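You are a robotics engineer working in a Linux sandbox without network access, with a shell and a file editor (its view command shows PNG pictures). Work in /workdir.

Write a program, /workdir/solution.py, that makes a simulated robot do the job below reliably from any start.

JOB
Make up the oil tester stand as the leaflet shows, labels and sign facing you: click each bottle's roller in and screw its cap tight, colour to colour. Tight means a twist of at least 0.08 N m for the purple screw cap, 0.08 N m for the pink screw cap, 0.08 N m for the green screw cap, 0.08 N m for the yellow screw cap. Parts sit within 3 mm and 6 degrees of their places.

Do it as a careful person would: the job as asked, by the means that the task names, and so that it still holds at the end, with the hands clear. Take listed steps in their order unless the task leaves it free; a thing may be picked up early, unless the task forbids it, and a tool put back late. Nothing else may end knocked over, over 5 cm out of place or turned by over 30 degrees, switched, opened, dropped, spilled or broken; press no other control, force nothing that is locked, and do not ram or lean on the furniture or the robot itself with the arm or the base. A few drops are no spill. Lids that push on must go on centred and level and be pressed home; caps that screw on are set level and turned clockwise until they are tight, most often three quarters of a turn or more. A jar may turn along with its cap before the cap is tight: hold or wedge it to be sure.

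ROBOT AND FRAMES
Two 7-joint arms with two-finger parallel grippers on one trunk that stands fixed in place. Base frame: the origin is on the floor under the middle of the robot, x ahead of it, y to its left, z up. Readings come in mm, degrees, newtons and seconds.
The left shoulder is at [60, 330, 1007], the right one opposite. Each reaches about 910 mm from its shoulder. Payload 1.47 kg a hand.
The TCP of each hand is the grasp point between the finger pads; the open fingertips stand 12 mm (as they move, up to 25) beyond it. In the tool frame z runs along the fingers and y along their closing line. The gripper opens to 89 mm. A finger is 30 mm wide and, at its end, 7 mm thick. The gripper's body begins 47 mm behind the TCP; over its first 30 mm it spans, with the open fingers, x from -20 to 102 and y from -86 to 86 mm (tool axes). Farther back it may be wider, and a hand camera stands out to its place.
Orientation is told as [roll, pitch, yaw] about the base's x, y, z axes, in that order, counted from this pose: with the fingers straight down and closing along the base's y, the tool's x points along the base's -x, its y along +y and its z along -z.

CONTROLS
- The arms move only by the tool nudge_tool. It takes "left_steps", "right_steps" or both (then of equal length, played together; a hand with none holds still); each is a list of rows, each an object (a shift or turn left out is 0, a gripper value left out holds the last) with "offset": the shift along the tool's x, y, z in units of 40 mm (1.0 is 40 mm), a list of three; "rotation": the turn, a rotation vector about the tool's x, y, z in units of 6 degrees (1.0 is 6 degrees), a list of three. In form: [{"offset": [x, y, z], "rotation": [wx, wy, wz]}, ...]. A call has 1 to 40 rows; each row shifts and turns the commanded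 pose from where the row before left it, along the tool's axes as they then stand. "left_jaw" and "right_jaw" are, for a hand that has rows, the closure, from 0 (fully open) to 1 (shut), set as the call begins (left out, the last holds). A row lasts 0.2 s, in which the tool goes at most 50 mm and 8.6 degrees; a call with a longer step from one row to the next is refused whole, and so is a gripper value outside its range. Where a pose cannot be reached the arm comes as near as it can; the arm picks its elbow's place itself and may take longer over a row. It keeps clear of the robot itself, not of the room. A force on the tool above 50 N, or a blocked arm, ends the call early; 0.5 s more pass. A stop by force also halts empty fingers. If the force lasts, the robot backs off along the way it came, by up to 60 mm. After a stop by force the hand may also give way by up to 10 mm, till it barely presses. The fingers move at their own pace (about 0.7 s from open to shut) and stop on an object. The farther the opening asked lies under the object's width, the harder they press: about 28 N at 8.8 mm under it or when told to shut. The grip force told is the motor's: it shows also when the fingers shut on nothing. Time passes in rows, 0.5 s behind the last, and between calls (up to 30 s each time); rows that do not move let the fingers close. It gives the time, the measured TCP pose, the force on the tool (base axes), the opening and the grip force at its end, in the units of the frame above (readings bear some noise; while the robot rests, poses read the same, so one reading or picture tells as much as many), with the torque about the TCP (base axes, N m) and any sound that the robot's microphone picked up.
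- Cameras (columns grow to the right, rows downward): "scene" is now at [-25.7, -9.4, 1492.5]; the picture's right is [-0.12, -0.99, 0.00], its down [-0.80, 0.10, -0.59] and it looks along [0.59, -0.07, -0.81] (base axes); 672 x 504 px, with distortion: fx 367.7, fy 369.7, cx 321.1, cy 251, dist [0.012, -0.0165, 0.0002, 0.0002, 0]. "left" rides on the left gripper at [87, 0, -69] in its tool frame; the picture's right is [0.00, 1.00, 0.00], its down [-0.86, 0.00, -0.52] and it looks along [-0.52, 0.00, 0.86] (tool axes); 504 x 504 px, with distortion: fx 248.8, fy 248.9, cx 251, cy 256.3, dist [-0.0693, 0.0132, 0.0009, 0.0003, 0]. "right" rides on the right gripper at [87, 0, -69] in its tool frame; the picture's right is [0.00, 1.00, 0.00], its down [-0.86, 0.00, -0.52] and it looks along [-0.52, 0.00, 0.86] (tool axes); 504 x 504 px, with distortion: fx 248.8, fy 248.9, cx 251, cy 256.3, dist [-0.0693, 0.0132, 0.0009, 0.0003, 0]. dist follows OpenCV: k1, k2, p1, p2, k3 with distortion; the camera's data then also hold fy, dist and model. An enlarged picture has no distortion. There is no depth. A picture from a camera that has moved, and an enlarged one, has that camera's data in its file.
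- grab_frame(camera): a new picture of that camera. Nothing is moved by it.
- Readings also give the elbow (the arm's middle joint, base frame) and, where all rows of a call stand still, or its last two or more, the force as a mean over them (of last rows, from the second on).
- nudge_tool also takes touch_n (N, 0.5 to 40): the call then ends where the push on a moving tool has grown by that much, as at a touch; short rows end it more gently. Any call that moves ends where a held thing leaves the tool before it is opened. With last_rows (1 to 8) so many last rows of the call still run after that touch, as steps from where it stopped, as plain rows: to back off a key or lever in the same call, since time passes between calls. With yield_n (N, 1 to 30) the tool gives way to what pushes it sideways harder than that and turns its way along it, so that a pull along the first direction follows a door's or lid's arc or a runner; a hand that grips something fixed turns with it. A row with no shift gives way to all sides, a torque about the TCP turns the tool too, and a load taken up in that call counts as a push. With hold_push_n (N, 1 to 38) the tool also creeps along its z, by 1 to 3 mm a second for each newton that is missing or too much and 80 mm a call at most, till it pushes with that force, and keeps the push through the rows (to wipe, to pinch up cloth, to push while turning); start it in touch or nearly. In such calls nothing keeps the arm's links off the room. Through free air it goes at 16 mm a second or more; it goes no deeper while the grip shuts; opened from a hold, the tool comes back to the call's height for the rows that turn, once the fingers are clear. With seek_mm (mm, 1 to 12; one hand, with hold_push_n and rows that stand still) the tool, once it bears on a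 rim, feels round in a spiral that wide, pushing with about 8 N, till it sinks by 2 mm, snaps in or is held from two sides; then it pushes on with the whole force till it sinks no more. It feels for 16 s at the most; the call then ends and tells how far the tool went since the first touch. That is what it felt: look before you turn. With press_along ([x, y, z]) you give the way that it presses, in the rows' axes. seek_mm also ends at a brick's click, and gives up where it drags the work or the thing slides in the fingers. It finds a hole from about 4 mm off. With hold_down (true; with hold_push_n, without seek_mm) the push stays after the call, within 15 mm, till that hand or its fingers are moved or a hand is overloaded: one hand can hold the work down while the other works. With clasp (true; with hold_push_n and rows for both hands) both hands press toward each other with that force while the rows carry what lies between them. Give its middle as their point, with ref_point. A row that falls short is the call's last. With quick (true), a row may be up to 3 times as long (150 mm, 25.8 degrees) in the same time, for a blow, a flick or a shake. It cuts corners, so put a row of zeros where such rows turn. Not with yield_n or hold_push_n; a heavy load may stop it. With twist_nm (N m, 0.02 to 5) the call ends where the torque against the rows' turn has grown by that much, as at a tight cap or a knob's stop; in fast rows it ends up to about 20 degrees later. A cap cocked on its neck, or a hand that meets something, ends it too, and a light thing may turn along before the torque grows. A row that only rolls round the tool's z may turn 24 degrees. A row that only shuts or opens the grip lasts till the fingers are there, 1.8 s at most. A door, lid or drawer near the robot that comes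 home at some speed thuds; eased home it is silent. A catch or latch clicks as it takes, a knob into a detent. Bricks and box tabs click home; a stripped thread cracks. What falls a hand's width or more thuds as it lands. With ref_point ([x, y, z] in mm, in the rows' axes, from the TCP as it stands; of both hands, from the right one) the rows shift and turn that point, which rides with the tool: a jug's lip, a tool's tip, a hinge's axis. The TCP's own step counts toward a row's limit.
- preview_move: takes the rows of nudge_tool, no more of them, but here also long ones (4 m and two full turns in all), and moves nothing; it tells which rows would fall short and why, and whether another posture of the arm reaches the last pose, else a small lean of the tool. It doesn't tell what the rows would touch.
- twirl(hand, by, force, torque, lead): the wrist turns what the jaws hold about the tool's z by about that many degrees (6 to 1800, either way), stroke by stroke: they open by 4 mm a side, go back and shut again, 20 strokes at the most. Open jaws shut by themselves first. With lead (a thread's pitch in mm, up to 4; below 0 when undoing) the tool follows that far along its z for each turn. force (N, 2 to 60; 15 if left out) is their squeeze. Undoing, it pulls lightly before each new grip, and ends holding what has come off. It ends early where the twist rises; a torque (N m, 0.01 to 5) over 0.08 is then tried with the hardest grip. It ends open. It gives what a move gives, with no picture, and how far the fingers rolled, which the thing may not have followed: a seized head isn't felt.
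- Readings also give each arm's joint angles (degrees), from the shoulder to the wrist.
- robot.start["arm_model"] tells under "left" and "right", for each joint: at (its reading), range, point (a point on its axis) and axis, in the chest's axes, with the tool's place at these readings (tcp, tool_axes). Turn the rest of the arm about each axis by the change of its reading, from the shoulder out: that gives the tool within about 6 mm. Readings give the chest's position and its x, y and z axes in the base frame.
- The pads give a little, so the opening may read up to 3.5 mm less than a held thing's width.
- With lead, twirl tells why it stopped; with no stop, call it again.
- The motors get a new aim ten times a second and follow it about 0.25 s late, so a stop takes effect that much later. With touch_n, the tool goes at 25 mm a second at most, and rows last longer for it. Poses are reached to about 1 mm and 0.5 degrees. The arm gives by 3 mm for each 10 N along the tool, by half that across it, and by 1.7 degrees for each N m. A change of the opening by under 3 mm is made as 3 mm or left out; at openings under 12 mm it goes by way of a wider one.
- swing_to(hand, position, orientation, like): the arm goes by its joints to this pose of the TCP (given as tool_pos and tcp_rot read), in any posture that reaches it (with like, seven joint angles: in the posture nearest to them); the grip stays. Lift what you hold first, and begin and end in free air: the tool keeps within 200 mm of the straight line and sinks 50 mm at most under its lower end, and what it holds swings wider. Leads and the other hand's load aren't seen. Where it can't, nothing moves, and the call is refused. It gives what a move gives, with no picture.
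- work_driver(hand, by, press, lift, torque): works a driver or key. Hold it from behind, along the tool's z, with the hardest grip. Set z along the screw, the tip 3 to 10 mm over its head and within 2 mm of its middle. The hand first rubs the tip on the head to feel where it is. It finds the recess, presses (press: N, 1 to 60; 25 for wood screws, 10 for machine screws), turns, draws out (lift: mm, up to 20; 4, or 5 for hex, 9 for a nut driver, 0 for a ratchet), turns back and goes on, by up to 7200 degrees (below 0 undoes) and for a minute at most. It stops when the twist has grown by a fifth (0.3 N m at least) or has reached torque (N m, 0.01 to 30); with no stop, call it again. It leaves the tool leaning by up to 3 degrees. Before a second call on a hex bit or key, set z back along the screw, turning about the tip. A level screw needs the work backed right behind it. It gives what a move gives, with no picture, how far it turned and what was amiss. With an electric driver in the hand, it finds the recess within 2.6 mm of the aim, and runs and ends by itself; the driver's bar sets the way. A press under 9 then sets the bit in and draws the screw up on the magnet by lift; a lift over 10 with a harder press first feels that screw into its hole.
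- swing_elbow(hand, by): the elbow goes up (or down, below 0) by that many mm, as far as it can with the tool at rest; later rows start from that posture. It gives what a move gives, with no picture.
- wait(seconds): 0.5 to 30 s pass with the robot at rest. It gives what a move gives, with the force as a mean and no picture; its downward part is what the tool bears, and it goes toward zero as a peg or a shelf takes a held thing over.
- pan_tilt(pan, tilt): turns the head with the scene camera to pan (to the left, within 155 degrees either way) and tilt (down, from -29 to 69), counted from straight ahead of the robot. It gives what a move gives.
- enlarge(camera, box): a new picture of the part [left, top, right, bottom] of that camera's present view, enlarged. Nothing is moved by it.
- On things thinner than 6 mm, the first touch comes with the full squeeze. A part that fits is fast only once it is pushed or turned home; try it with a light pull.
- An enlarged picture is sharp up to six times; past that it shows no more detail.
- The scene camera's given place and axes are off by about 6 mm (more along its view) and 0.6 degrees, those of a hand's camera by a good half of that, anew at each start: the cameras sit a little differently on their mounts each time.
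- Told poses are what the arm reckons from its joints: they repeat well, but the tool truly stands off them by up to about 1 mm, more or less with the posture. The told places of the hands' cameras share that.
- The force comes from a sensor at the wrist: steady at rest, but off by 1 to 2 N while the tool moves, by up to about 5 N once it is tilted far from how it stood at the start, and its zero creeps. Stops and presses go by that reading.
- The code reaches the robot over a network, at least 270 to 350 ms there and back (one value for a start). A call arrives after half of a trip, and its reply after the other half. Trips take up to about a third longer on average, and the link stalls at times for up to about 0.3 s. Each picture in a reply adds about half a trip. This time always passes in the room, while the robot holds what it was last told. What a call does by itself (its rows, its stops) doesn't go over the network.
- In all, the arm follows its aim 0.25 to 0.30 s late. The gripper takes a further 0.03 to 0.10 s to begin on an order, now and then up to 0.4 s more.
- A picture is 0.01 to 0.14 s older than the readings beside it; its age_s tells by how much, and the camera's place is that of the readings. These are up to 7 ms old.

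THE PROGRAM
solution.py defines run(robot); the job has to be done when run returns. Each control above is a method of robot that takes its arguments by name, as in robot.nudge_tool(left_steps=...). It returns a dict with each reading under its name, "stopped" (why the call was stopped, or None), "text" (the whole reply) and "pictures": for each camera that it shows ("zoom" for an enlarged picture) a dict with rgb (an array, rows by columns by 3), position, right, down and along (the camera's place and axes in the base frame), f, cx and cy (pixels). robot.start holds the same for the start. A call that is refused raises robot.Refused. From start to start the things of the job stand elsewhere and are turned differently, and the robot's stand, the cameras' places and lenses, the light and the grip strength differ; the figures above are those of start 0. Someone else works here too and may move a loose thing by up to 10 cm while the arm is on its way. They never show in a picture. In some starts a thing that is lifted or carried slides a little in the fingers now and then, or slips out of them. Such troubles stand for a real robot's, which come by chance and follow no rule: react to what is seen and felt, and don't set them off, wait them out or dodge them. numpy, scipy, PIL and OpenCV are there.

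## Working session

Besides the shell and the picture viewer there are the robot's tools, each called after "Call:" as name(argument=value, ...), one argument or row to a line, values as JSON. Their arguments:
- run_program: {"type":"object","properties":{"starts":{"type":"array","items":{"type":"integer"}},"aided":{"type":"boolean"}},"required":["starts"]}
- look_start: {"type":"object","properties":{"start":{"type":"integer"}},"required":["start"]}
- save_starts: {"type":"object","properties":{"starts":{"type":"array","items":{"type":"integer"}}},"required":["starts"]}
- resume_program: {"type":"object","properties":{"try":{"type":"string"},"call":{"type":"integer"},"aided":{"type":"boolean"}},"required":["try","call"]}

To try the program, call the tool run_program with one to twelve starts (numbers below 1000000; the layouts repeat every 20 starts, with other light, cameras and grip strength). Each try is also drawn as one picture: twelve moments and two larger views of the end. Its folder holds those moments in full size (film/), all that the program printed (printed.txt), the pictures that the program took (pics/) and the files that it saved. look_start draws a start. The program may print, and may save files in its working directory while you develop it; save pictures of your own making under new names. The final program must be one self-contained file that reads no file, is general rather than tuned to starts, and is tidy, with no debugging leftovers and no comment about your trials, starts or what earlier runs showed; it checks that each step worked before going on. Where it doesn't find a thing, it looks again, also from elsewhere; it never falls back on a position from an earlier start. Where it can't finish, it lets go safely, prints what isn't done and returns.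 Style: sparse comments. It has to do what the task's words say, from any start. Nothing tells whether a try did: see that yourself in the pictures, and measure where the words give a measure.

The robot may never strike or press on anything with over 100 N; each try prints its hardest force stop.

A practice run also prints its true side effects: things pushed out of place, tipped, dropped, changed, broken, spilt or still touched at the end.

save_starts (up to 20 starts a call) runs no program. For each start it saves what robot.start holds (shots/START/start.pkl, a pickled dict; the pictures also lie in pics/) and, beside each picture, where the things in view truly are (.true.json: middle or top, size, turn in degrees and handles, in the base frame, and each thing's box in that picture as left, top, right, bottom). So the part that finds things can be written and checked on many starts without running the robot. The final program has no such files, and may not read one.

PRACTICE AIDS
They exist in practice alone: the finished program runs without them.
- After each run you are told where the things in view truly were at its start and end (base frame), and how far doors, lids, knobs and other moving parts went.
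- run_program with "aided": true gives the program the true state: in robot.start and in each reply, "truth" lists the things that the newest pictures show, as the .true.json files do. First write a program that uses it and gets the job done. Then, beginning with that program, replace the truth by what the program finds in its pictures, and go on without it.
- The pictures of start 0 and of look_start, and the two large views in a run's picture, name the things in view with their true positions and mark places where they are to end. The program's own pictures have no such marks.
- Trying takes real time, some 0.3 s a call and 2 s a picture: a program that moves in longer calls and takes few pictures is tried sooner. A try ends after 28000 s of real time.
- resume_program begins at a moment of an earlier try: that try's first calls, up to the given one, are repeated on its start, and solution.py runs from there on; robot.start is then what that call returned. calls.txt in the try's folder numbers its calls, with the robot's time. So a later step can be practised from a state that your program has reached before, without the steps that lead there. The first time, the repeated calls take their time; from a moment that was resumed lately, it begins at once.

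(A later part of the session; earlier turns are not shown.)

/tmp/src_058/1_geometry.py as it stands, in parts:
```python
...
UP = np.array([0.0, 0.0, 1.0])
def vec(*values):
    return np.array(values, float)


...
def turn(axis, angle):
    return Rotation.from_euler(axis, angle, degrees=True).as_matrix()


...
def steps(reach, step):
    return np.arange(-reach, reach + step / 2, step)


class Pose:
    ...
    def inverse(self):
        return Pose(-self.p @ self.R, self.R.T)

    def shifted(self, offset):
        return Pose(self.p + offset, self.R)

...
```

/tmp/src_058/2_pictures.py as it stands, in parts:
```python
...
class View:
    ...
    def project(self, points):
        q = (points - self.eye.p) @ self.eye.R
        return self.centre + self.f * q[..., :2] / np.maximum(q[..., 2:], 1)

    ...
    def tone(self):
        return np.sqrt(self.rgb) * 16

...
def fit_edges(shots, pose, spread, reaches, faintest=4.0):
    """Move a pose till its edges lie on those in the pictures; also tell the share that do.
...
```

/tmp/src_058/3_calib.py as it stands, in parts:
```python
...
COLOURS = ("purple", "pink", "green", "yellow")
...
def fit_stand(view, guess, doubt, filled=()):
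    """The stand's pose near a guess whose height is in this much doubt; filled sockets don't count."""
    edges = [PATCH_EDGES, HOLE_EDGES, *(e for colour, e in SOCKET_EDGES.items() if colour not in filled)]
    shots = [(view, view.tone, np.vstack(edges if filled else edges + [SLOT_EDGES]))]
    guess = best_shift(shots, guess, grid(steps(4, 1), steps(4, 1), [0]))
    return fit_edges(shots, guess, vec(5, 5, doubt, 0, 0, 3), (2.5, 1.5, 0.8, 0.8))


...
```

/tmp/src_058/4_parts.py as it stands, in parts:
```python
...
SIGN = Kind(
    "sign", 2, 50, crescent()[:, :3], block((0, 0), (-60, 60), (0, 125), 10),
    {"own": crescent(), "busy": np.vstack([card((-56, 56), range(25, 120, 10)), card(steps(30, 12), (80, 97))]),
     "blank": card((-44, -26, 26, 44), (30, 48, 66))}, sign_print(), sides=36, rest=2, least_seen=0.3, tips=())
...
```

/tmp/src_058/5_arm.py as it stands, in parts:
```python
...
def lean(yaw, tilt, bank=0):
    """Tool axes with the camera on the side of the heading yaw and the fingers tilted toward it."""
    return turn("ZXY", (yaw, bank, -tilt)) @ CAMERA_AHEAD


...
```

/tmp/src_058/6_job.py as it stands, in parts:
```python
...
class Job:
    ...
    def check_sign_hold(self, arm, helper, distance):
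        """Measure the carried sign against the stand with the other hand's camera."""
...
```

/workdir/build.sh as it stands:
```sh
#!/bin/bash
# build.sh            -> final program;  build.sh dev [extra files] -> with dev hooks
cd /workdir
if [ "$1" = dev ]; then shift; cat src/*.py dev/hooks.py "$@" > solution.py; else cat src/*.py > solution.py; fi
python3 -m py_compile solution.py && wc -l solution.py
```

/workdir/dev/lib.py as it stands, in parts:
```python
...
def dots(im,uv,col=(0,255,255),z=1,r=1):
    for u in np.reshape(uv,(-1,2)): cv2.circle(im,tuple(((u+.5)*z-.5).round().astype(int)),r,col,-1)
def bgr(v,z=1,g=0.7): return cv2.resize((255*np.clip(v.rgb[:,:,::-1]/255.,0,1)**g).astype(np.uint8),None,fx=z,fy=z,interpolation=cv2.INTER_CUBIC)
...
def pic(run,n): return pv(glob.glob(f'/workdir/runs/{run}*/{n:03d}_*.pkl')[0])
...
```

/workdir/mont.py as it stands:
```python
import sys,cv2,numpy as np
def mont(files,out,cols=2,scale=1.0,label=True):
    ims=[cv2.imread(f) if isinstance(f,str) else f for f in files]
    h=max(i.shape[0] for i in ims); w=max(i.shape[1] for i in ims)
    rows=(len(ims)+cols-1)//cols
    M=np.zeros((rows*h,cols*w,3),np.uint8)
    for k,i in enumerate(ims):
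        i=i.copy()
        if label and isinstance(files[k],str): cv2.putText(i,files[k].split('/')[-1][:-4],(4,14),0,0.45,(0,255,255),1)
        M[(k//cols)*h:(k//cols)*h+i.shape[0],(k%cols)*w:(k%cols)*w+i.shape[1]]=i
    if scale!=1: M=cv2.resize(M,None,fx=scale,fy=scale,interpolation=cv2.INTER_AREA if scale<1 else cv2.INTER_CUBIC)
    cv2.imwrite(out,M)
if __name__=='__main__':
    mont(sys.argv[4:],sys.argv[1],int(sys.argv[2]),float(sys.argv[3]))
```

View /tmp/a.png

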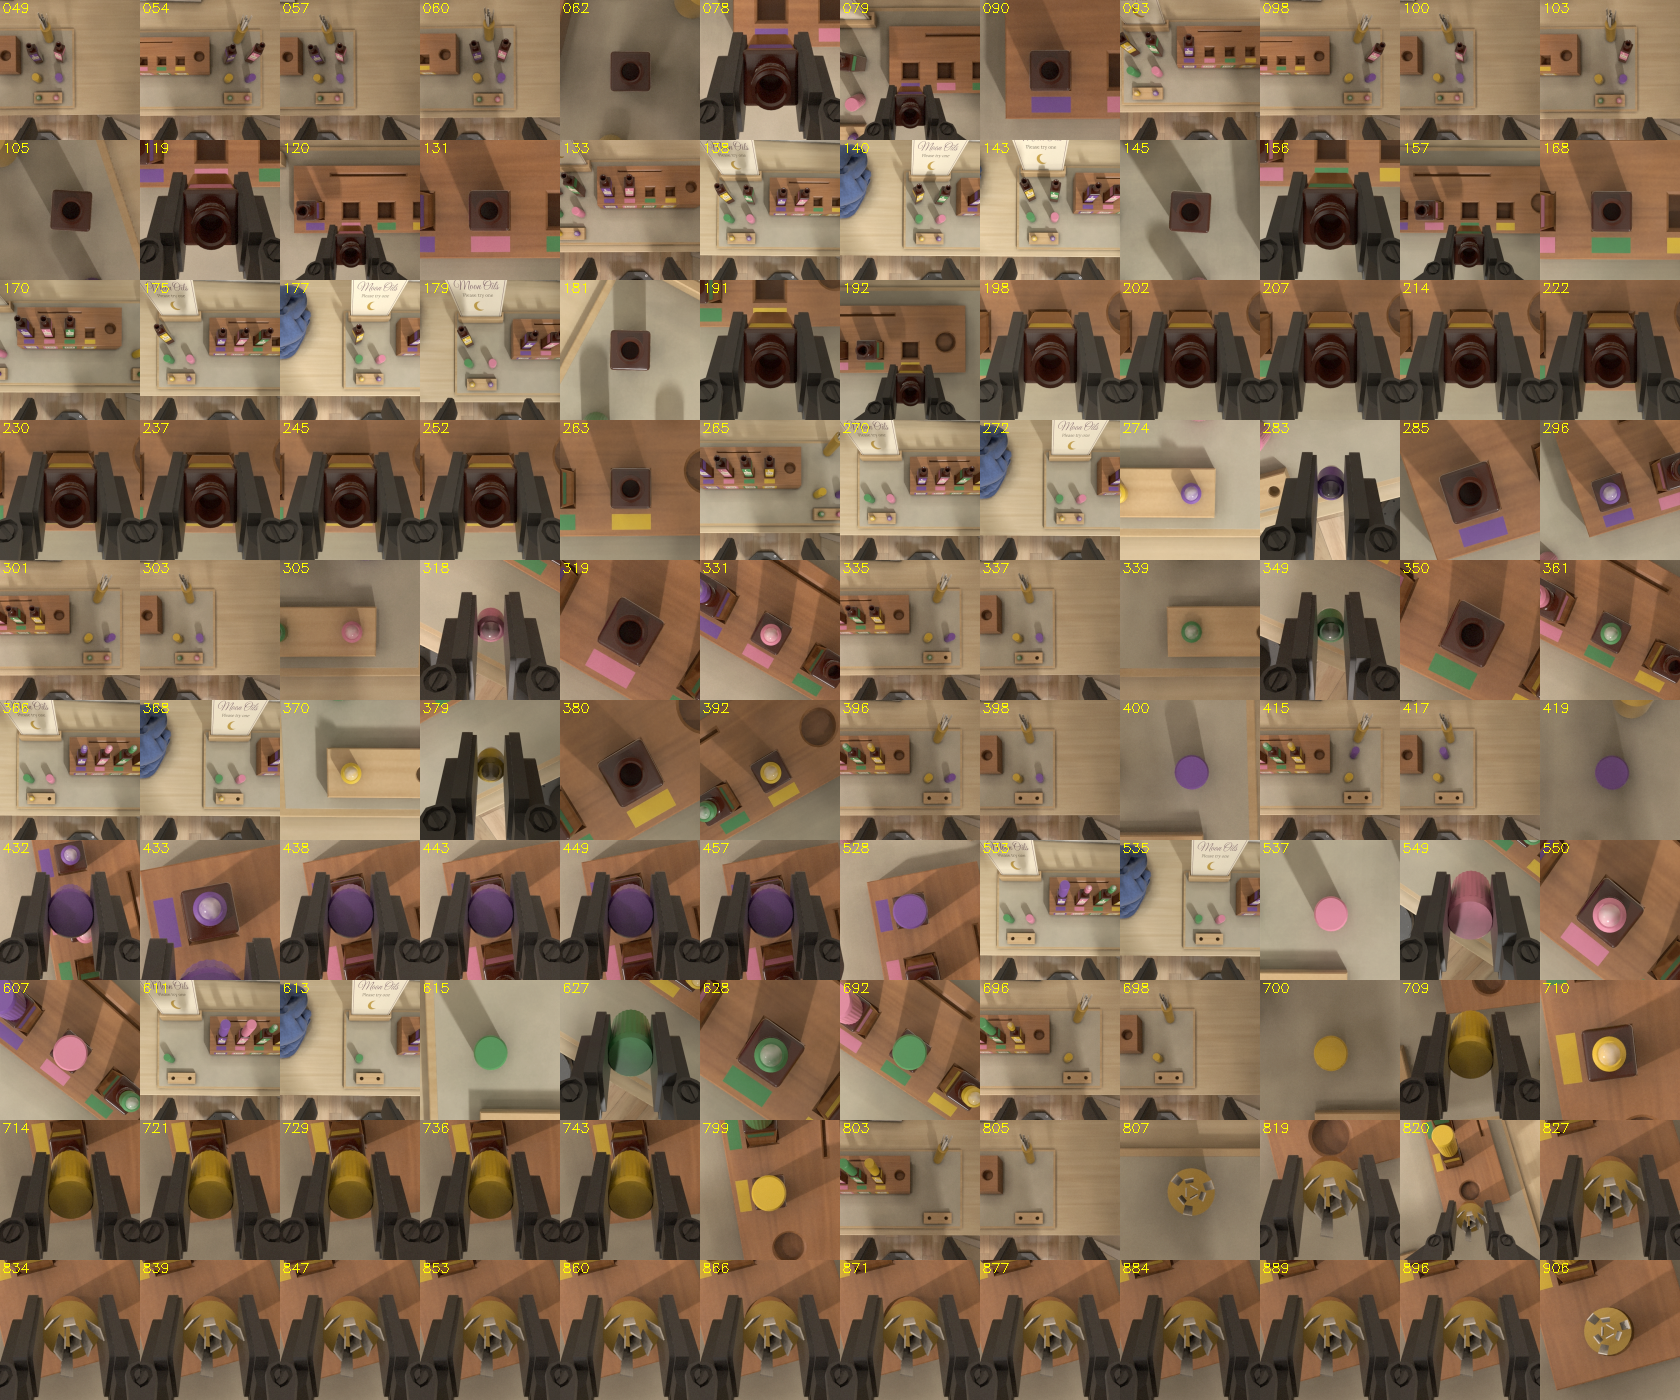

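```bash
cd /workdir; ./build.sh dev
```

```text
1685 solution.py
```

Call:
run_program(
  starts=[143,141],
  aided=true,
)

```text
start 143: the program ran to its end; ended at 1674 s after 755 calls; force stops 0; side effects: none; picture: runs/059_start143/film.png
truly, at the start (base frame, mm): calm blend bottle middle [732.0, -200.0, 787.0], turned -76.0 degrees; love blend bottle middle [735.0, -275.0, 787.0], turned -112.0 degrees; luck blend bottle middle [732.0, 220.0, 787.0], turned -99.0 degrees; joy blend bottle middle [735.0, 295.0, 787.0], turned -63.0 degrees; oil sign middle [809.0, 255.0, 813.0], turned -90.0 degrees; scent strip holder middle [802.0, -235.0, 788.0], turned 0.0 degrees; purple roller middle [602.0, 225.0, 764.0], turned 0.0 degrees; purple screw cap middle [665.0, -270.0, 766.0], turned 0.0 degrees; pink roller middle [602.0, -260.0, 764.0], turned 0.0 degrees; pink screw cap middle [665.0, 220.0, 766.0], turned 0.0 degrees; green roller middle [602.0, -205.0, 764.0], turned 0.0 degrees; green screw cap middle [665.0, 290.0, 766.0], turned 0.0 degrees; yellow roller middle [602.0, 280.0, 764.0], turned 0.0 degrees; yellow screw cap middle [665.0, -200.0, 766.0], turned 0.0 degrees; door middle [0.0, -672.0, 999.0], turned to 0.0 degrees (shut 0.0, open 100.0)
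truly, at the end (base frame, mm): calm blend bottle middle [719.0, 125.0, 797.0], turned -92.0 degrees; love blend bottle middle [719.0, 67.0, 797.0], turned -92.0 degrees; luck blend bottle middle [719.0, 9.0, 797.0], turned -92.0 degrees; joy blend bottle middle [719.0, -49.0, 797.0], turned -92.0 degrees; oil sign middle [776.0, 37.0, 825.0], turned -90.0 degrees; scent strip holder middle [733.0, -107.0, 804.0], turned 75.0 degrees; purple roller middle [719.0, 125.0, 839.0], turned -19.0 degrees; purple screw cap middle [719.0, 125.0, 839.0], turned 78.0 degrees; pink screw cap middle [719.0, 67.0, 839.0], turned 36.0 degrees; green screw cap middle [719.0, 9.0, 839.0], turned 32.0 degrees; yellow roller middle [719.0, -49.0, 839.0], turned -32.0 degrees; yellow screw cap middle [719.0, -49.0, 839.0], turned 81.0 degrees; moon t-shirt middle [785.0, 531.0, 775.0], its own corners (two of the hem, then the upper outer ends) [[810.0, 471.0, 741.0], [763.0, 522.0, 741.0], [797.0, 635.0, 742.0], [825.0, 555.0, 741.0]], the middle of its top edge [806.0, 547.0, 817.0], 17% lying open; oil work board middle [702.0, 10.0, 753.0], turned -90.0 degrees; tester stand middle [737.0, 10.0, 764.0], turned -90.0 degrees
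truly, parts that move: door turns from 0 (shut) to 100 (open) degrees: 0 at the start, 0 to 0 on the way, 0 at the end
[green-bottle p35: the held thing left th] [pink-cap p85: it doesn't sit right i]  end t1674 calls 755 pics 116 real 784

start 141: the program ran to its end; ended at 1539 s after 698 calls; force stops 0; side effects: none; picture: runs/059_start141/film.png
truly, at the start (base frame, mm): calm blend bottle middle [732.0, -200.0, 787.0], turned -76.0 degrees; love blend bottle middle [735.0, -275.0, 787.0], turned -112.0 degrees; luck blend bottle middle [732.0, 220.0, 787.0], turned -99.0 degrees; joy blend bottle middle [735.0, 295.0, 787.0], turned -63.0 degrees; oil sign middle [809.0, 255.0, 813.0], turned -90.0 degrees; scent strip holder middle [802.0, -235.0, 788.0], turned 0.0 degrees; purple roller middle [602.0, 225.0, 764.0], turned 0.0 degrees; purple screw cap middle [665.0, -270.0, 766.0], turned 0.0 degrees; pink roller middle [602.0, -260.0, 764.0], turned 0.0 degrees; pink screw cap middle [665.0, 220.0, 766.0], turned 0.0 degrees; green roller middle [602.0, -205.0, 764.0], turned 0.0 degrees; green screw cap middle [665.0, 290.0, 766.0], turned 0.0 degrees; yellow roller middle [602.0, 280.0, 764.0], turned 0.0 degrees; yellow screw cap middle [665.0, -200.0, 766.0], turned 0.0 degrees; door middle [0.0, -672.0, 999.0], turned to 0.0 degrees (shut 0.0, open 100.0)
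truly, at the end (base frame, mm): calm blend bottle middle [720.0, 125.0, 797.0], turned -92.0 degrees; love blend bottle middle [720.0, 66.0, 797.0], turned -92.0 degrees; luck blend bottle middle [720.0, 9.0, 797.0], turned -92.0 degrees; joy blend bottle middle [720.0, -49.0, 797.0], turned -93.0 degrees; oil sign middle [776.0, 37.0, 825.0], turned -90.0 degrees; scent strip holder middle [734.0, -108.0, 804.0], turned 75.0 degrees; purple roller middle [720.0, 125.0, 839.0], turned -20.0 degrees; purple screw cap middle [720.0, 125.0, 839.0], turned 78.0 degrees; pink screw cap middle [720.0, 66.0, 839.0], turned 35.0 degrees; green roller middle [720.0, 9.0, 839.0], turned 25.0 degrees; green screw cap middle [720.0, 9.0, 839.0], turned 33.0 degrees; yellow roller middle [720.0, -49.0, 839.0], turned -60.0 degrees; yellow screw cap middle [720.0, -49.0, 839.0], turned 81.0 degrees; moon t-shirt middle [785.0, 531.0, 775.0], its own corners (two of the hem, then the upper outer ends) [[810.0, 471.0, 741.0], [763.0, 522.0, 741.0], [797.0, 635.0, 742.0], [825.0, 555.0, 741.0]], the middle of its top edge [806.0, 547.0, 817.0], 17% lying open; oil work board middle [702.0, 10.0, 753.0], turned -90.0 degrees; tester stand middle [738.0, 10.0, 764.0], turned -90.0 degrees
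truly, parts that move: door turns from 0 (shut) to 100 (open) degrees: 0 at the start, 0 to 0 on the way, 0 at the end
 end t1538 calls 698 pics 112 real 714
```

```bash
cd /workdir; cat > dev/s7.py <<'E'
import glob,re,collections
for f in sorted(glob.glob('/workdir/runs/05[13569]_*/moves.txt')):
    c=collections.Counter(l.split()[2] for l in open(f) if ' lower<seat' in l)
    r={k:v for k,v in c.items() if v>1}
    if r: print(f.split('/')[3],r)
E
python dev/s7.py; cat runs/058_start143/pics/012_zoom.json; grep calibrate runs/059_start143/log.txt; ls runs/058_start143/pics/*.png | head -22
```

```text
051_start100 {'yellow-bottle': 5, 'pink-cap': 2, 'holder': 17}
051_start101 {'purple-bottle': 2, 'pink-cap': 2, 'yellow-cap': 3}
051_start102 {'purple-bottle': 14, 'pink-bottle': 2}
051_start103 {'pink-bottle': 2, 'purple-cap': 5, 'holder': 5}
051_start104 {'pink-bottle': 2, 'yellow-bottle': 5, 'purple-cap': 2, 'yellow-cap': 2}
051_start106 {'pink-bottle': 2, 'purple-cap': 2}
051_start108 {'green-bottle': 4, 'yellow-cap': 6}
051_start109 {'pink-bottle': 2, 'purple-cap': 7, 'yellow-cap': 3, 'holder': 2}
051_start110 {'yellow-bottle': 5}
053_start105 {'purple-bottle': 5, 'pink-bottle': 5, 'purple-cap': 5}
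053_start108 {'purple-cap': 6, 'yellow-cap': 2}
053_start112 {'pink-bottle': 2, 'green-bottle': 5, 'purple-cap': 3, 'yellow-cap': 3}
053_start114 {'purple-cap': 2, 'yellow-cap': 6, 'holder': 5}
053_start115 {'purple-bottle': 2}
053_start116 {'pink-bottle': 2, 'purple-cap': 5, 'pink-cap': 2, 'green-cap': 2, 'yellow-cap': 5}
053_start117 {'yellow-cap': 7}
053_start118 {'green-roller': 2, 'purple-cap': 2, 'pink-cap': 3}
053_start119 {'purple-cap': 4, 'yellow-cap': 5}
053_start97 {'green-bottle': 5, 'purple-cap': 2, 'yellow-cap': 6}
056_start120 {'green-cap': 2}
056_start121 {'purple-bottle': 2, 'purple-cap': 6, 'pink-cap': 2, 'yellow-cap': 16}
056_start122 {'purple-bottle': 2, 'purple-cap': 2}
056_start123 {'purple-cap': 3}
056_start124 {'green-bottle': 2}
056_start125 {'purple-bottle': 2, 'green-bottle': 2, 'purple-cap': 3, 'green-cap': 2, 'yellow-cap': 2}
056_start126 {'green-bottle': 2}
056_start127 {'pink-bottle': 2, 'purple-cap': 5, 'holder': 4, 'sign': 17}
056_start128 {'purple-cap': 5, 'yellow-cap': 8, 'holder': 5, 'sign': 2}
056_start129 {'purple-cap': 2, 'yellow-cap': 2}
056_start131 {'pink-bottle': 6, 'purple-cap': 6, 'yellow-cap': 7, 'sign': 6}
059_start141 {'purple-cap': 2, 'yellow-cap': 5}
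059_start143 {'purple-cap': 6, 'yellow-cap': 2, 'sign': 3}
{"position": [682.9, 22.6, 980.7], "right": [-0.0041, -1.0, 0.0014], "down": [-1.0, 0.0041, 0.0054], "along": [-0.0054, -0.0014, -1.0], "f": 845.9, "cx": -181.0, "cy": -42.4, "age_s": 0.041}  calibrate c13 p5 True P[ 0.5 -1.4 -4.1] yaw-0.4 axis[ 0.1 -0.  57.3]
  calibrate c30 p12 True P[ 0.5 -0.  -2.7] yaw0.2 axis[ 0.2  0.  57.3]
runs/058_start143/pics/000_left.png
runs/058_start143/pics/000_right.png
runs/058_start143/pics/000_scene.png
runs/058_start143/pics/008_zoom.png
runs/058_start143/pics/012_zoom.png
runs/058_start143/pics/013_zoom.png
runs/058_start143/pics/015_zoom.png
runs/058_start143/pics/016_zoom.png
runs/058_start143/pics/019_zoom.png
runs/058_start143/pics/024_zoom.png
runs/058_start143/pics/027_zoom.png
runs/058_start143/pics/034_zoom.png
runs/058_start143/pics/035_zoom.png
runs/058_start143/pics/038_zoom.png
runs/058_start143/pics/039_zoom.png
runs/058_start143/pics/041_zoom.png
runs/058_start143/pics/046_zoom.png
runs/058_start143/pics/049_zoom.png
runs/058_start143/pics/054_zoom.png
runs/058_start143/pics/057_zoom.png
runs/058_start143/pics/060_zoom.png
runs/058_start143/pics/062_zoom.png
```

```bash
cd /workdir; sed -n '/== sign/,$p' runs/056_start127/log.txt | cut -c1-125 | head -40; sed -n '/== sign/,$p' runs/056_start131/log.txt | cut -c1-125 | head -16;  sed -n '/== sign/,$p' runs/059_start143/log.txt | cut -c1-125 | head -12
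```

```text
== sign t 1464.9 stand P[738.2   8.4 778.8] yaw-0.3 axis[ 0.   0.  57.3]
  survey c688 p114  {'siS': [810, 254, 751]}
  locate c688 p114 P[810.  254.1 750.8] yaw0.0 axis[ 0.   0.  57.3] 
  fit_sign c690 p115 P[809.5 254.3 751.7] yaw0.1 axis[-0.3 -0.  57.3] 
  fit_sign c702 p116 P[778.7  30.7 810.9] yaw-0.3 axis[-5.  3. 57.] 
   c706 t1521 l [765.7, 36.0, 887.3] [-6.2, 31.9, 87.0] F [-1.4, 0.4, 0.9] w 1.9 stopped in row 9 (left hand): the force on t
   c712 t1529 l [766.2, 36.3, 887.7] [-6.2, 31.9, 87.0] F [-2.1, 0.0, 0.2] w 1.9 stopped in row 3 (left hand): the force on t
   c717 t1536 l [768.3, 35.4, 887.7] [-5.6, 31.9, 87.4] F [-2.8, 0.2, -0.1] w 1.9 stopped in row 4 (left hand): the force on 
   c723 t1544 l [767.1, 37.3, 887.3] [-5.9, 32.3, 87.2] F [-1.8, -2.4, -0.2] w 1.9 stopped in row 4 (left hand): the force on
   c729 t1552 l [766.1, 37.5, 887.5] [-6.0, 32.2, 87.0] F [-1.0, -2.9, 1.2] w 1.9 stopped in row 3 (left hand): the force on 
   c735 t1560 l [765.4, 35.8, 887.5] [-6.2, 31.8, 86.9] F [0.1, 0.7, 0.6] w 1.9 stopped in row 4 (left hand): the force on th
   c741 t1569 l [766.0, 35.8, 887.3] [-6.2, 31.9, 86.9] F [-1.4, 0.4, 0.9] w 1.9 stopped in row 4 (left hand): the force on t
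   c746 t1576 l [767.1, 33.9, 887.5] [-6.0, 31.9, 87.1] F [-2.6, 0.1, -0.1] w 1.9 stopped in row 4 (left hand): the force on 
   c752 t1584 l [770.6, 37.0, 887.6] [-5.0, 32.0, 87.7] F [-4.1, 0.1, -0.2] w 2.4 stopped in row 4 (left hand): the force on 
   c758 t1592 l [769.0, 38.6, 889.2] [-5.2, 32.5, 87.5] F [-1.7, -0.1, -0.4] w 1.9 stopped in row 4 (left hand): the force on
   c764 t1601 l [767.1, 40.3, 888.9] [-5.7, 33.3, 87.1] F [-0.5, -2.2, 0.5] w 1.9 stopped in row 4 (left hand): the force on 
   c770 t1609 l [764.1, 37.2, 888.9] [-6.5, 32.1, 86.6] F [2.0, 0.5, 0.7] w 1.9 stopped in row 4 (left hand): the force on th
   c776 t1617 l [764.0, 36.1, 889.7] [-6.2, 32.2, 86.8] F [2.1, 0.5, -0.6] w 1.9 stopped in row 4 (left hand): the force on t
   c782 t1625 l [764.7, 33.1, 891.5] [-6.2, 31.8, 86.9] F [0.4, 0.3, -0.4] w 1.9 stopped in row 3 (left hand): the force on t
   c786 t1632 l [766.8, 33.0, 887.5] [-5.8, 31.9, 87.2] F [-1.4, 0.4, 0.7] w 1.9 stopped in row 6 (left hand): the force on t
   c792 t1640 l [769.9, 33.6, 888.0] [-5.0, 31.7, 87.8] F [-3.0, 0.2, 0.8] w 1.9 stopped in row 3 (left hand): the force on t
  seat SETBACK it won't go in
  fit_sign c799 p117 P[779.4  39.7 802.4] yaw0.4 axis[-5.1 -0.7 57.1] 
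   c804 t1662 l [766.2, 35.5, 887.2] [-6.0, 32.3, 86.8] F [-0.4, 0.2, 0.6] w 1.9 stopped in row 14 (left hand): the force on 
  seat c804 p117 None rest [ 0.3 -0.  -0.8]
  fit_sign c808 p118 P[777.5  37.9 763.3] yaw0.2 axis[-5.2  0.  57.1] 
   c816 t1690 l [773.8, 104.1, 897.8] [-1.7, 54.8, 88.5] F [-0.1, -0.1, 1.4] w 1.9 stopped in row 8 (left hand): the force on
  fit_sign c820 p119 P[776.7  38.1 763.4] yaw0.1 axis[-2.7  0.  57.2] 
   c828 t1718 l [774.5, 104.1, 897.2] [-1.0, 54.7, 89.0] F [-0.1, 0.1, 1.0] w 1.9 stopped in row 8 (left hand): the force on 
  fit_sign c832 p120 P[776.2  38.5 763.4] yaw0.1 axis[ 4.7  0.1 57.1] 
   c840 t1745 l [773.1, 103.8, 896.9] [-1.7, 54.9, 88.5] F [0.0, 0.0, 0.9] w 1.9 stopped in row 8 (left hand): the force on t
  fit_sign c844 p121 P[776.3  38.3 763.5] yaw0.2 axis[-1.5  0.  57.3] 
  put_up_sign c844 p121 None 
== sign t 1523.6 stand P[738.7  11.5 778.8] yaw-0.2 axis[ 0.  -0.  57.3]
  survey c754 p117  {'siS': [810, 255, 751]}
  locate c754 p117 P[810.2 255.  750.8] yaw-2.0 axis[ 0.   0.  57.3] 
  fit_sign c756 p118 P[809.  254.6 751.5] yaw-0.1 axis[-0.   0.1 57.3] 
  fit_sign c769 p119 P[778.9  37.4 807.5] yaw-0.1 axis[-4.8  1.7 57.1] 
   c774 t1582 l [765.3, 36.8, 899.0] [-6.5, 33.0, 86.5] F [-1.1, -1.0, 0.1] w 2.0 stopped in row 7 (left hand): the force on 
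   c777 t1587 l [765.7, 36.7, 899.4] [-6.5, 33.0, 86.5] F [-0.6, -1.2, 0.8] w 2.0 stopped in row 4 (left hand): the force on 
   c783 t1595 l [767.4, 36.4, 900.7] [-6.5, 33.1, 86.4] F [-0.7, -1.3, 0.7] w 2.0 stopped in row 3 (left hand): the force on 
   c787 t1600 l [765.3, 37.2, 897.9] [-6.3, 33.0, 86.6] F [-1.0, -1.1, -0.6] w 2.0 stopped in row 4 (left hand): the force on
   c793 t1608 l [765.1, 37.7, 898.9] [-6.5, 33.0, 86.4] F [-0.5, -1.1, 0.1] w 2.0 stopped in row 3 (left hand): the force on 
   c799 t1618 l [764.7, 36.0, 884.9] [-6.5, 33.1, 86.5] F [-0.1, -1.3, 0.0] w 2.0 stopped in row 11 (left hand): the force on
  seat c799 p119 None rest [-1.8 -0.7  0.7]
  fit_sign c803 p120 P[776.4  38.3 763.4] yaw0.3 axis[-5.2  0.1 57.1] 
   c811 t1647 l [773.1, 103.8, 897.0] [-2.0, 55.0, 88.3] F [-0.3, -1.3, 0.8] w 2.0 stopped in row 9 (left hand): the force on
  fit_sign c815 p121 P[775.8  38.4 763.4] yaw-0.2 axis[-1.6  0.1 57.3] 
  put_up_sign c815 p121 None 
== sign t 1520.1 stand P[737.8  10.7 779. ] yaw-0.2 axis[ 0.  -0.  57.3]
  survey c695 p111  {'siS': [809, 256, 751]}
  locate c695 p111 P[808.6 255.8 750.8] yaw-0.0 axis[ 0.   0.  57.3] 
  fit_sign c697 p112 P[809.  255.6 751.3] yaw0.0 axis[ 0.   0.  57.3] 
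  fit_sign c707 p113 P[780.4  39.9 809.8] yaw0.5 axis[-5.4 -0.2 57. ] 
   c712 t1578 l [764.8, 36.8, 896.2] [-5.7, 34.8, 86.2] F [0.3, 0.5, 0.5] w 2.0 stopped in row 6 (left hand): the force on th
   c718 t1586 l [764.9, 36.6, 896.4] [-5.7, 34.8, 86.2] F [0.1, 0.6, 0.4] w 2.0 stopped in row 3 (left hand): the force on th
   c724 t1597 l [768.1, 36.5, 880.4] [-5.6, 34.8, 86.5] F [-0.1, 0.2, 0.5] w 2.0 stopped in row 12 (left hand): the force on 
  seat c724 p113 None rest [ 1.5 -0.1 -1.4]
  fit_sign c728 p114 P[777.4  37.8 763.3] yaw0.2 axis[-4.9 -0.  57.1] 
   c736 t1628 l [772.7, 106.6, 896.9] [-2.1, 54.9, 88.1] F [1.5, 0.6, 0.6] w 2.0 stopped in row 8 (left hand): the force on t
  fit_sign c740 p115 P[776.9  37.3 763. ] yaw0.2 axis[-1.9  0.1 57.3] 
```

```bash
cd /workdir/dev; cat > s8.py <<'E'
from lib import *
import re
def setup(run,n):
    v=pic(run,n); d=v.d
    mv=[l for l in open(f'/workdir/runs/{run}/moves.txt') if ' l sign ' in l]
    call=[int(l.split()[1][1:]) for l in open(f'/workdir/runs/{run}/log.txt') if l.startswith('  fit_sign') and f' p{n} ' in l][0]
    l=[l for l in mv if int(l.split()[0][1:])<call][-1]
    g=re.findall(r'\[([^\]]*)\]',l); tool=Pose(np.array(g[0].split(),float),lean(*np.array(g[1].split(),float)))
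    held=Pose(*d['held'])
    stand,share=fit_stand(v,v.stand,1,list(COLOURS))
    stand=stand if share>.3 else v.stand
    expected=stand@v.stand.inverse()@tool@held
    return v,tool,expected,share,stand
def guesses_of(tool,expected):
    pivot=Pose(expected.inverse()(tool((0,0,25))))
    return [expected.shifted(-drop * UP) @ pivot @ Pose(R=turn("x", roll)) @ pivot.inverse() for drop, roll in product(range(0, 19, 3), steps(20, 2))]
if __name__=='__main__':
  ims=[]
  for run,n in (('056_start127',116),('056_start127',117),('056_start131',119),('059_start143',113)):
    v,tool,e,share,stand=setup(run,n)
    shots=[(v,v.tone[...,2],SIGN.rims)]
    R=sorted((fit_edges(shots,g,vec(1.5,3,3,2,1,.5),(2,1.2,.7,.5)) for g in guesses_of(tool,e)),key=lambda r:-r[1])
    print(run,n,'stand',stand.p,round(share,2),v.stand.p,'exp',e.p,e.R[:,2]*57.3)
    for p,s in R[:4]: print('   ',round(s,2),p.p,p.R[:,2]*57.3)
    im=bgr(v,1,.9); dots(im,v.project(R[0][0](SIGN.rims[:,0]))); ims.append(im)
  cv2.imwrite('/tmp/a.png',cv2.resize(np.vstack([np.hstack(ims[:2]),np.hstack(ims[2:])]),None,fx=1.3,fy=1.3))
E
python s8.py
```

```text
056_start127 116 stand [737.22   8.68 778.24] 0.89 [738.03   8.67 778.84] exp [777.47  36.91 810.07] [-4.99 -0.03 57.08]
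    0.79 [778.63  30.62 810.83] [-4.95  2.99 57.01]
    0.77 [779.93  30.75 803.63] [-5.21  2.79 56.99]
    0.74 [779.06  30.82 809.29] [-5.11  2.83 57.  ]
    0.74 [779.57  31.23 809.14] [-5.18  2.76 57.  ]
056_start127 117 stand [737.67   8.62 778.28] 0.84 [738.03   8.67 778.84] exp [777.27  37.5  811.03] [-4.73 -0.01 57.1 ]
    0.87 [778.8   39.12 802.72] [-5.13 -0.68 57.07]
    0.85 [778.31  38.67 802.93] [-5.1  -0.65 57.07]
    0.85 [778.76  39.12 803.12] [-5.29 -0.84 57.05]
    0.84 [777.4   37.86 803.48] [-5.14 -0.67 57.07]
056_start131 119 stand [736.84  13.14 779.11] 0.83 [737.7    9.51 778.85] exp [777.29  40.88 811.84] [-4.99 -0.03 57.08]
    0.83 [778.7   37.3  807.52] [-4.79  1.67 57.07]
    0.83 [778.82  37.37 807.35] [-4.73  1.72 57.08]
    0.82 [780.2   38.39 806.56] [-5.12  1.39 57.05]
    0.82 [780.    38.23 806.62] [-5.1   1.42 57.06]
059_start143 113 stand [738.16  10.72 779.57] 0.9 [737.04  10.95 778.96] exp [778.32  38.29 811.48] [-4.99 -0.01 57.08]
    0.8 [780.55  40.04 809.73] [-5.4  -0.19 57.04]
    0.79 [779.88  39.52 810.04] [-5.38 -0.13 57.05]
    0.79 [780.26  39.8  809.85] [-5.38 -0.14 57.05]
    0.79 [779.71  39.39 810.1 ] [-5.36 -0.11 57.05]
```

View /tmp/a.png

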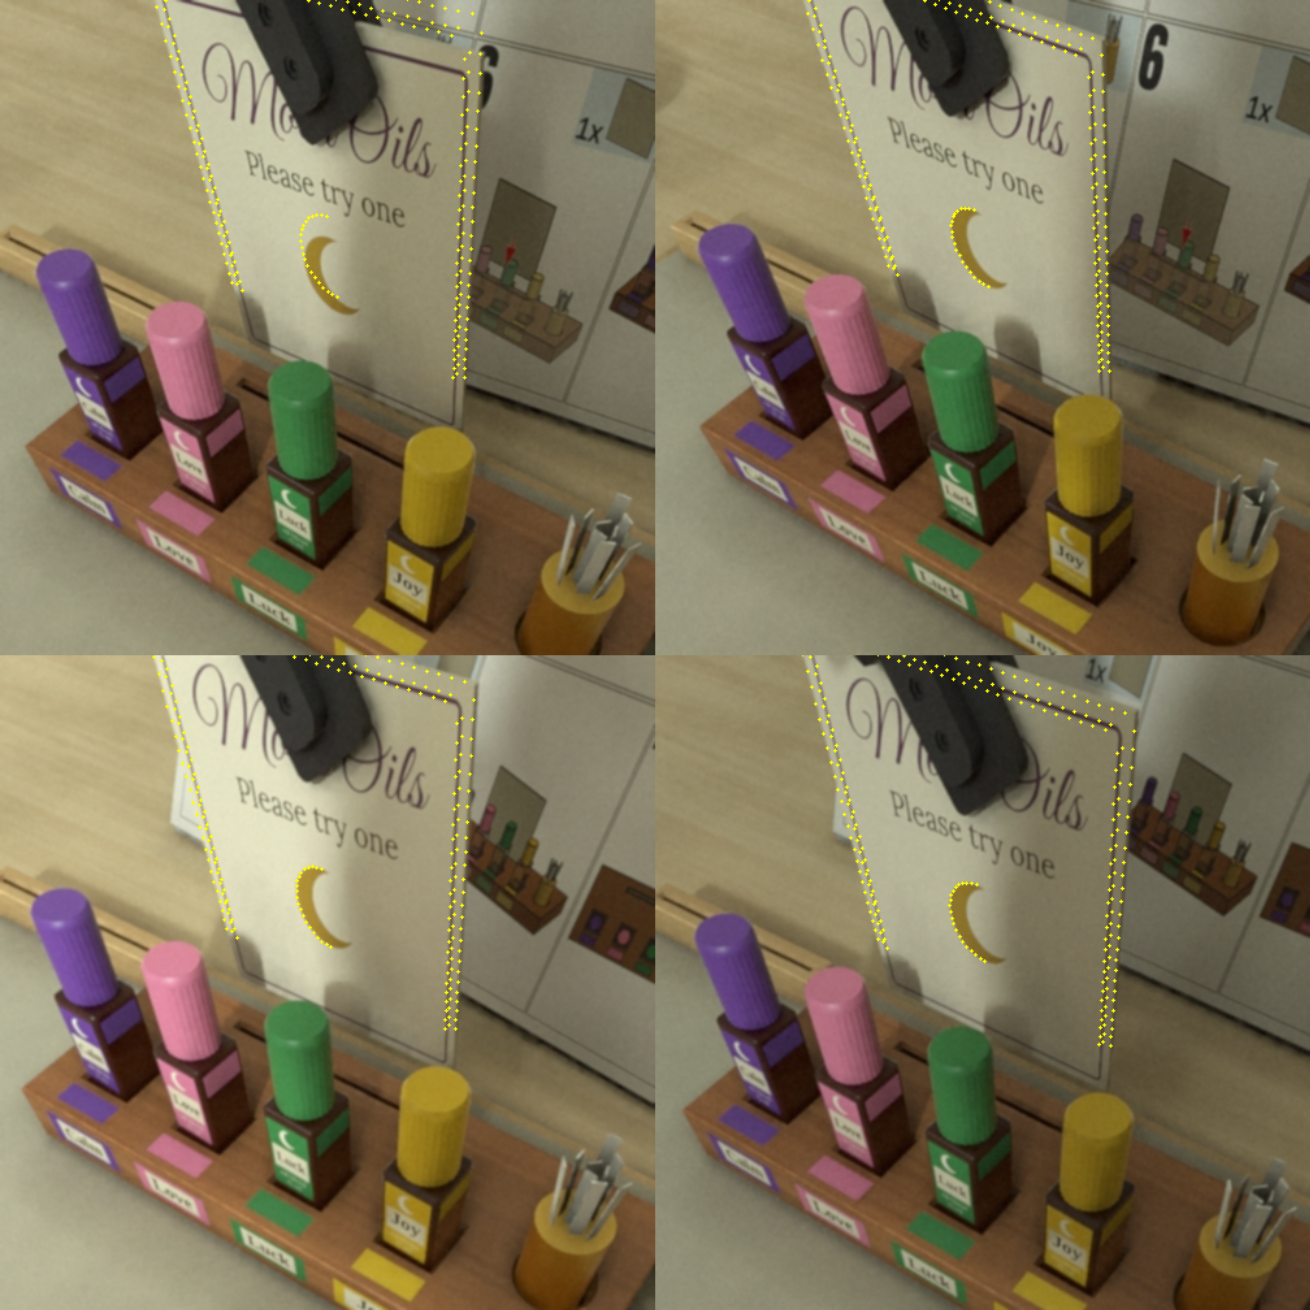

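```bash
cd /workdir/dev; cat > s9.py <<'E'
from s8 import *
for d in sorted(glob.glob('/workdir/runs/05[69]_*')+glob.glob('/workdir/runs/053_*')):
    run=os.path.basename(d)
    fs=sorted(glob.glob(d+'/*check_sign_hold.pkl'))
    if not fs: continue
    n=int(os.path.basename(fs[-1])[:3])
    try: v,tool,e,share,stand=setup(run,n)
    except Exception as ex: print(run,ex); continue
    L=open(d+'/log.txt').read().split('== sign')[1:]
    seat=[l for l in ''.join(L).splitlines() if l.startswith('  seat c')]
    fit=[l for l in ''.join(L).splitlines() if l.startswith('  fit_sign') and f' p{n} ' in l][0]
    g=re.findall(r'\[([^\]]*)\]',fit)
    if not g or not seat: continue
    seen=np.array(g[0].split(),float); ax=np.array(g[1].split(),float)
    rest=np.array(re.findall(r'\[([^\]]*)\]',seat[-1])[0].split(),float)
    print(run,'seen-exp',seen-e.p,'roll',ax[1],'rest',rest,'kin err',rest-(seen-e.p),'stand diff',stand.p-v.stand.p)
E
python s9.py
```

```text
053_start100 seen-exp [ 0.35 -9.45 -5.15] roll 4.0 rest [-0.1 -0.1  0.4] kin err [-0.45  9.35  5.55] stand diff [-0.27  0.73 -0.2 ]
053_start105 seen-exp [ 0.47  0.18 -1.2 ] roll -0.2 rest [ 0.2 -0.5 -0.3] kin err [-0.27 -0.68  0.9 ] stand diff [1.93 0.12 1.35]
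053_start108 seen-exp [ 1.02 -0.1  -1.54] roll -0.2 rest [-0.  -0.4  0.2] kin err [-1.02 -0.3   1.74] stand diff [-0.79  1.76 -0.21]
053_start112 seen-exp [ 1.24 -0.31 -2.12] roll 0.2 rest [ 0.2 -0.1 -0. ] kin err [-1.04  0.21  2.12] stand diff [-1.35  0.73 -0.03]
053_start113 seen-exp [ 0.38 -1.04 -2.19] roll 0.3 rest [-0.3 -0.4 -0.4] kin err [-0.68  0.64  1.79] stand diff [ 0.8  -0.23  0.44]
053_start114 seen-exp [ 1.42  0.01 -2.27] roll -0.1 rest [ 0.6  0.  -0.5] kin err [-0.82 -0.01  1.77] stand diff [-0.45  0.42 -0.08]
053_start115 seen-exp [-0.07 -1.11 -0.88] roll -0.0 rest [-0.3 -0.1  0.1] kin err [-0.23  1.01  0.98] stand diff [-1.59  0.41 -0.47]
053_start116 seen-exp [ 0.34  1.79 -0.85] roll -0.2 rest [ 0.6  0.3 -0.6] kin err [ 0.26 -1.49  0.25] stand diff [ 0.71 -0.72  0.1 ]
053_start117 seen-exp [ 0.65 -2.34 -1.96] roll 0.1 rest [-0.9  0.1  0.4] kin err [-1.55  2.44  2.36] stand diff [-1.26  1.65  0.31]
053_start119 seen-exp [-0.34 -0.02 -0.32] roll 0.1 rest [0.2 0.1 0.4] kin err [0.54 0.12 0.72] stand diff [-0.15  0.16 -0.33]
053_start97 seen-exp [ 0.14 -1.81 -2.41] roll 0.2 rest [-0.7  0.4  0.1] kin err [-0.84  2.21  2.51] stand diff [-1.25  2.09 -0.24]
056_start120 seen-exp [ 2.08 -2.43  0.02] roll 0.3 rest [0.  0.6 0.6] kin err [-2.08  3.03  0.58] stand diff [-0.9   1.64  0.01]
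056_start121 seen-exp [ 1.84  0.62 -2.77] roll 0.1 rest [ 0.8 -0.2 -1.2] kin err [-1.04 -0.82  1.57] stand diff [-0.28  0.27  1.6 ]
056_start122 seen-exp [ 1.58 -1.61 -1.79] roll 0.2 rest [-0.1 -0.  -0.6] kin err [-1.68  1.61  1.19] stand diff [-1.61  2.7   0.23]
056_start123 seen-exp [ 2.55 -1.05  0.1 ] roll 0.1 rest [ 0.4  0.2 -0.6] kin err [-2.15  1.25 -0.7 ] stand diff [-2.49  1.54  0.73]
056_start124 seen-exp [ 0.87 -1.34 -0.53] roll 0.7 rest [-0.8 -0.3  0. ] kin err [-1.67  1.04  0.53] stand diff [-2.11  1.72  0.16]
056_start125 seen-exp [ 2.76 -1.92 -0.68] roll 0.1 rest [0.6 0.3 0.4] kin err [-2.16  2.22  1.08] stand diff [-1.5   1.59  0.51]
056_start126 seen-exp [ 1.61 -0.53 -1.42] roll 0.0 rest [ 0.9  0.1 -1.1] kin err [-0.71  0.63  0.32] stand diff [-0.71  1.54 -0.65]
056_start127 seen-exp [ 2.13  2.2  -8.63] roll -0.7 rest [ 0.3 -0.  -0.8] kin err [-1.83 -2.2   7.83] stand diff [-0.36 -0.05 -0.56]
056_start128 seen-exp [ 2.48 -2.32 -0.16] roll 0.3 rest [-0.7 -0.6  0.3] kin err [-3.18  1.72  0.46] stand diff [-2.06  0.92 -1.01]
056_start129 seen-exp [ 2.16 -0.9  -0.94] roll -0.2 rest [ 0.5 -0.8 -0.3] kin err [-1.66  0.1   0.64] stand diff [-1.54  1.75  0.87]
056_start130 seen-exp [ 2.32 -0.09 -1.77] roll 0.1 rest [ 0.2 -0.5  0.1] kin err [-2.12 -0.41  1.87] stand diff [-1.84  0.25  0.11]
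056_start131 seen-exp [ 1.61 -3.48 -4.34] roll 1.7 rest [-1.8 -0.7  0.7] kin err [-3.41  2.78  5.04] stand diff [-0.86  3.63  0.27]
059_start141 seen-exp [ 1.6   0.01 -1.74] roll 0.1 rest [ 1.3 -0.1 -1. ] kin err [-0.3  -0.11  0.74] stand diff [ 0.88  0.41 -1.03]
059_start143 seen-exp [ 2.08  1.61 -1.68] roll -0.2 rest [ 1.5 -0.1 -1.4] kin err [-0.58 -1.71  0.28] stand diff [ 1.12 -0.23  0.61]
```

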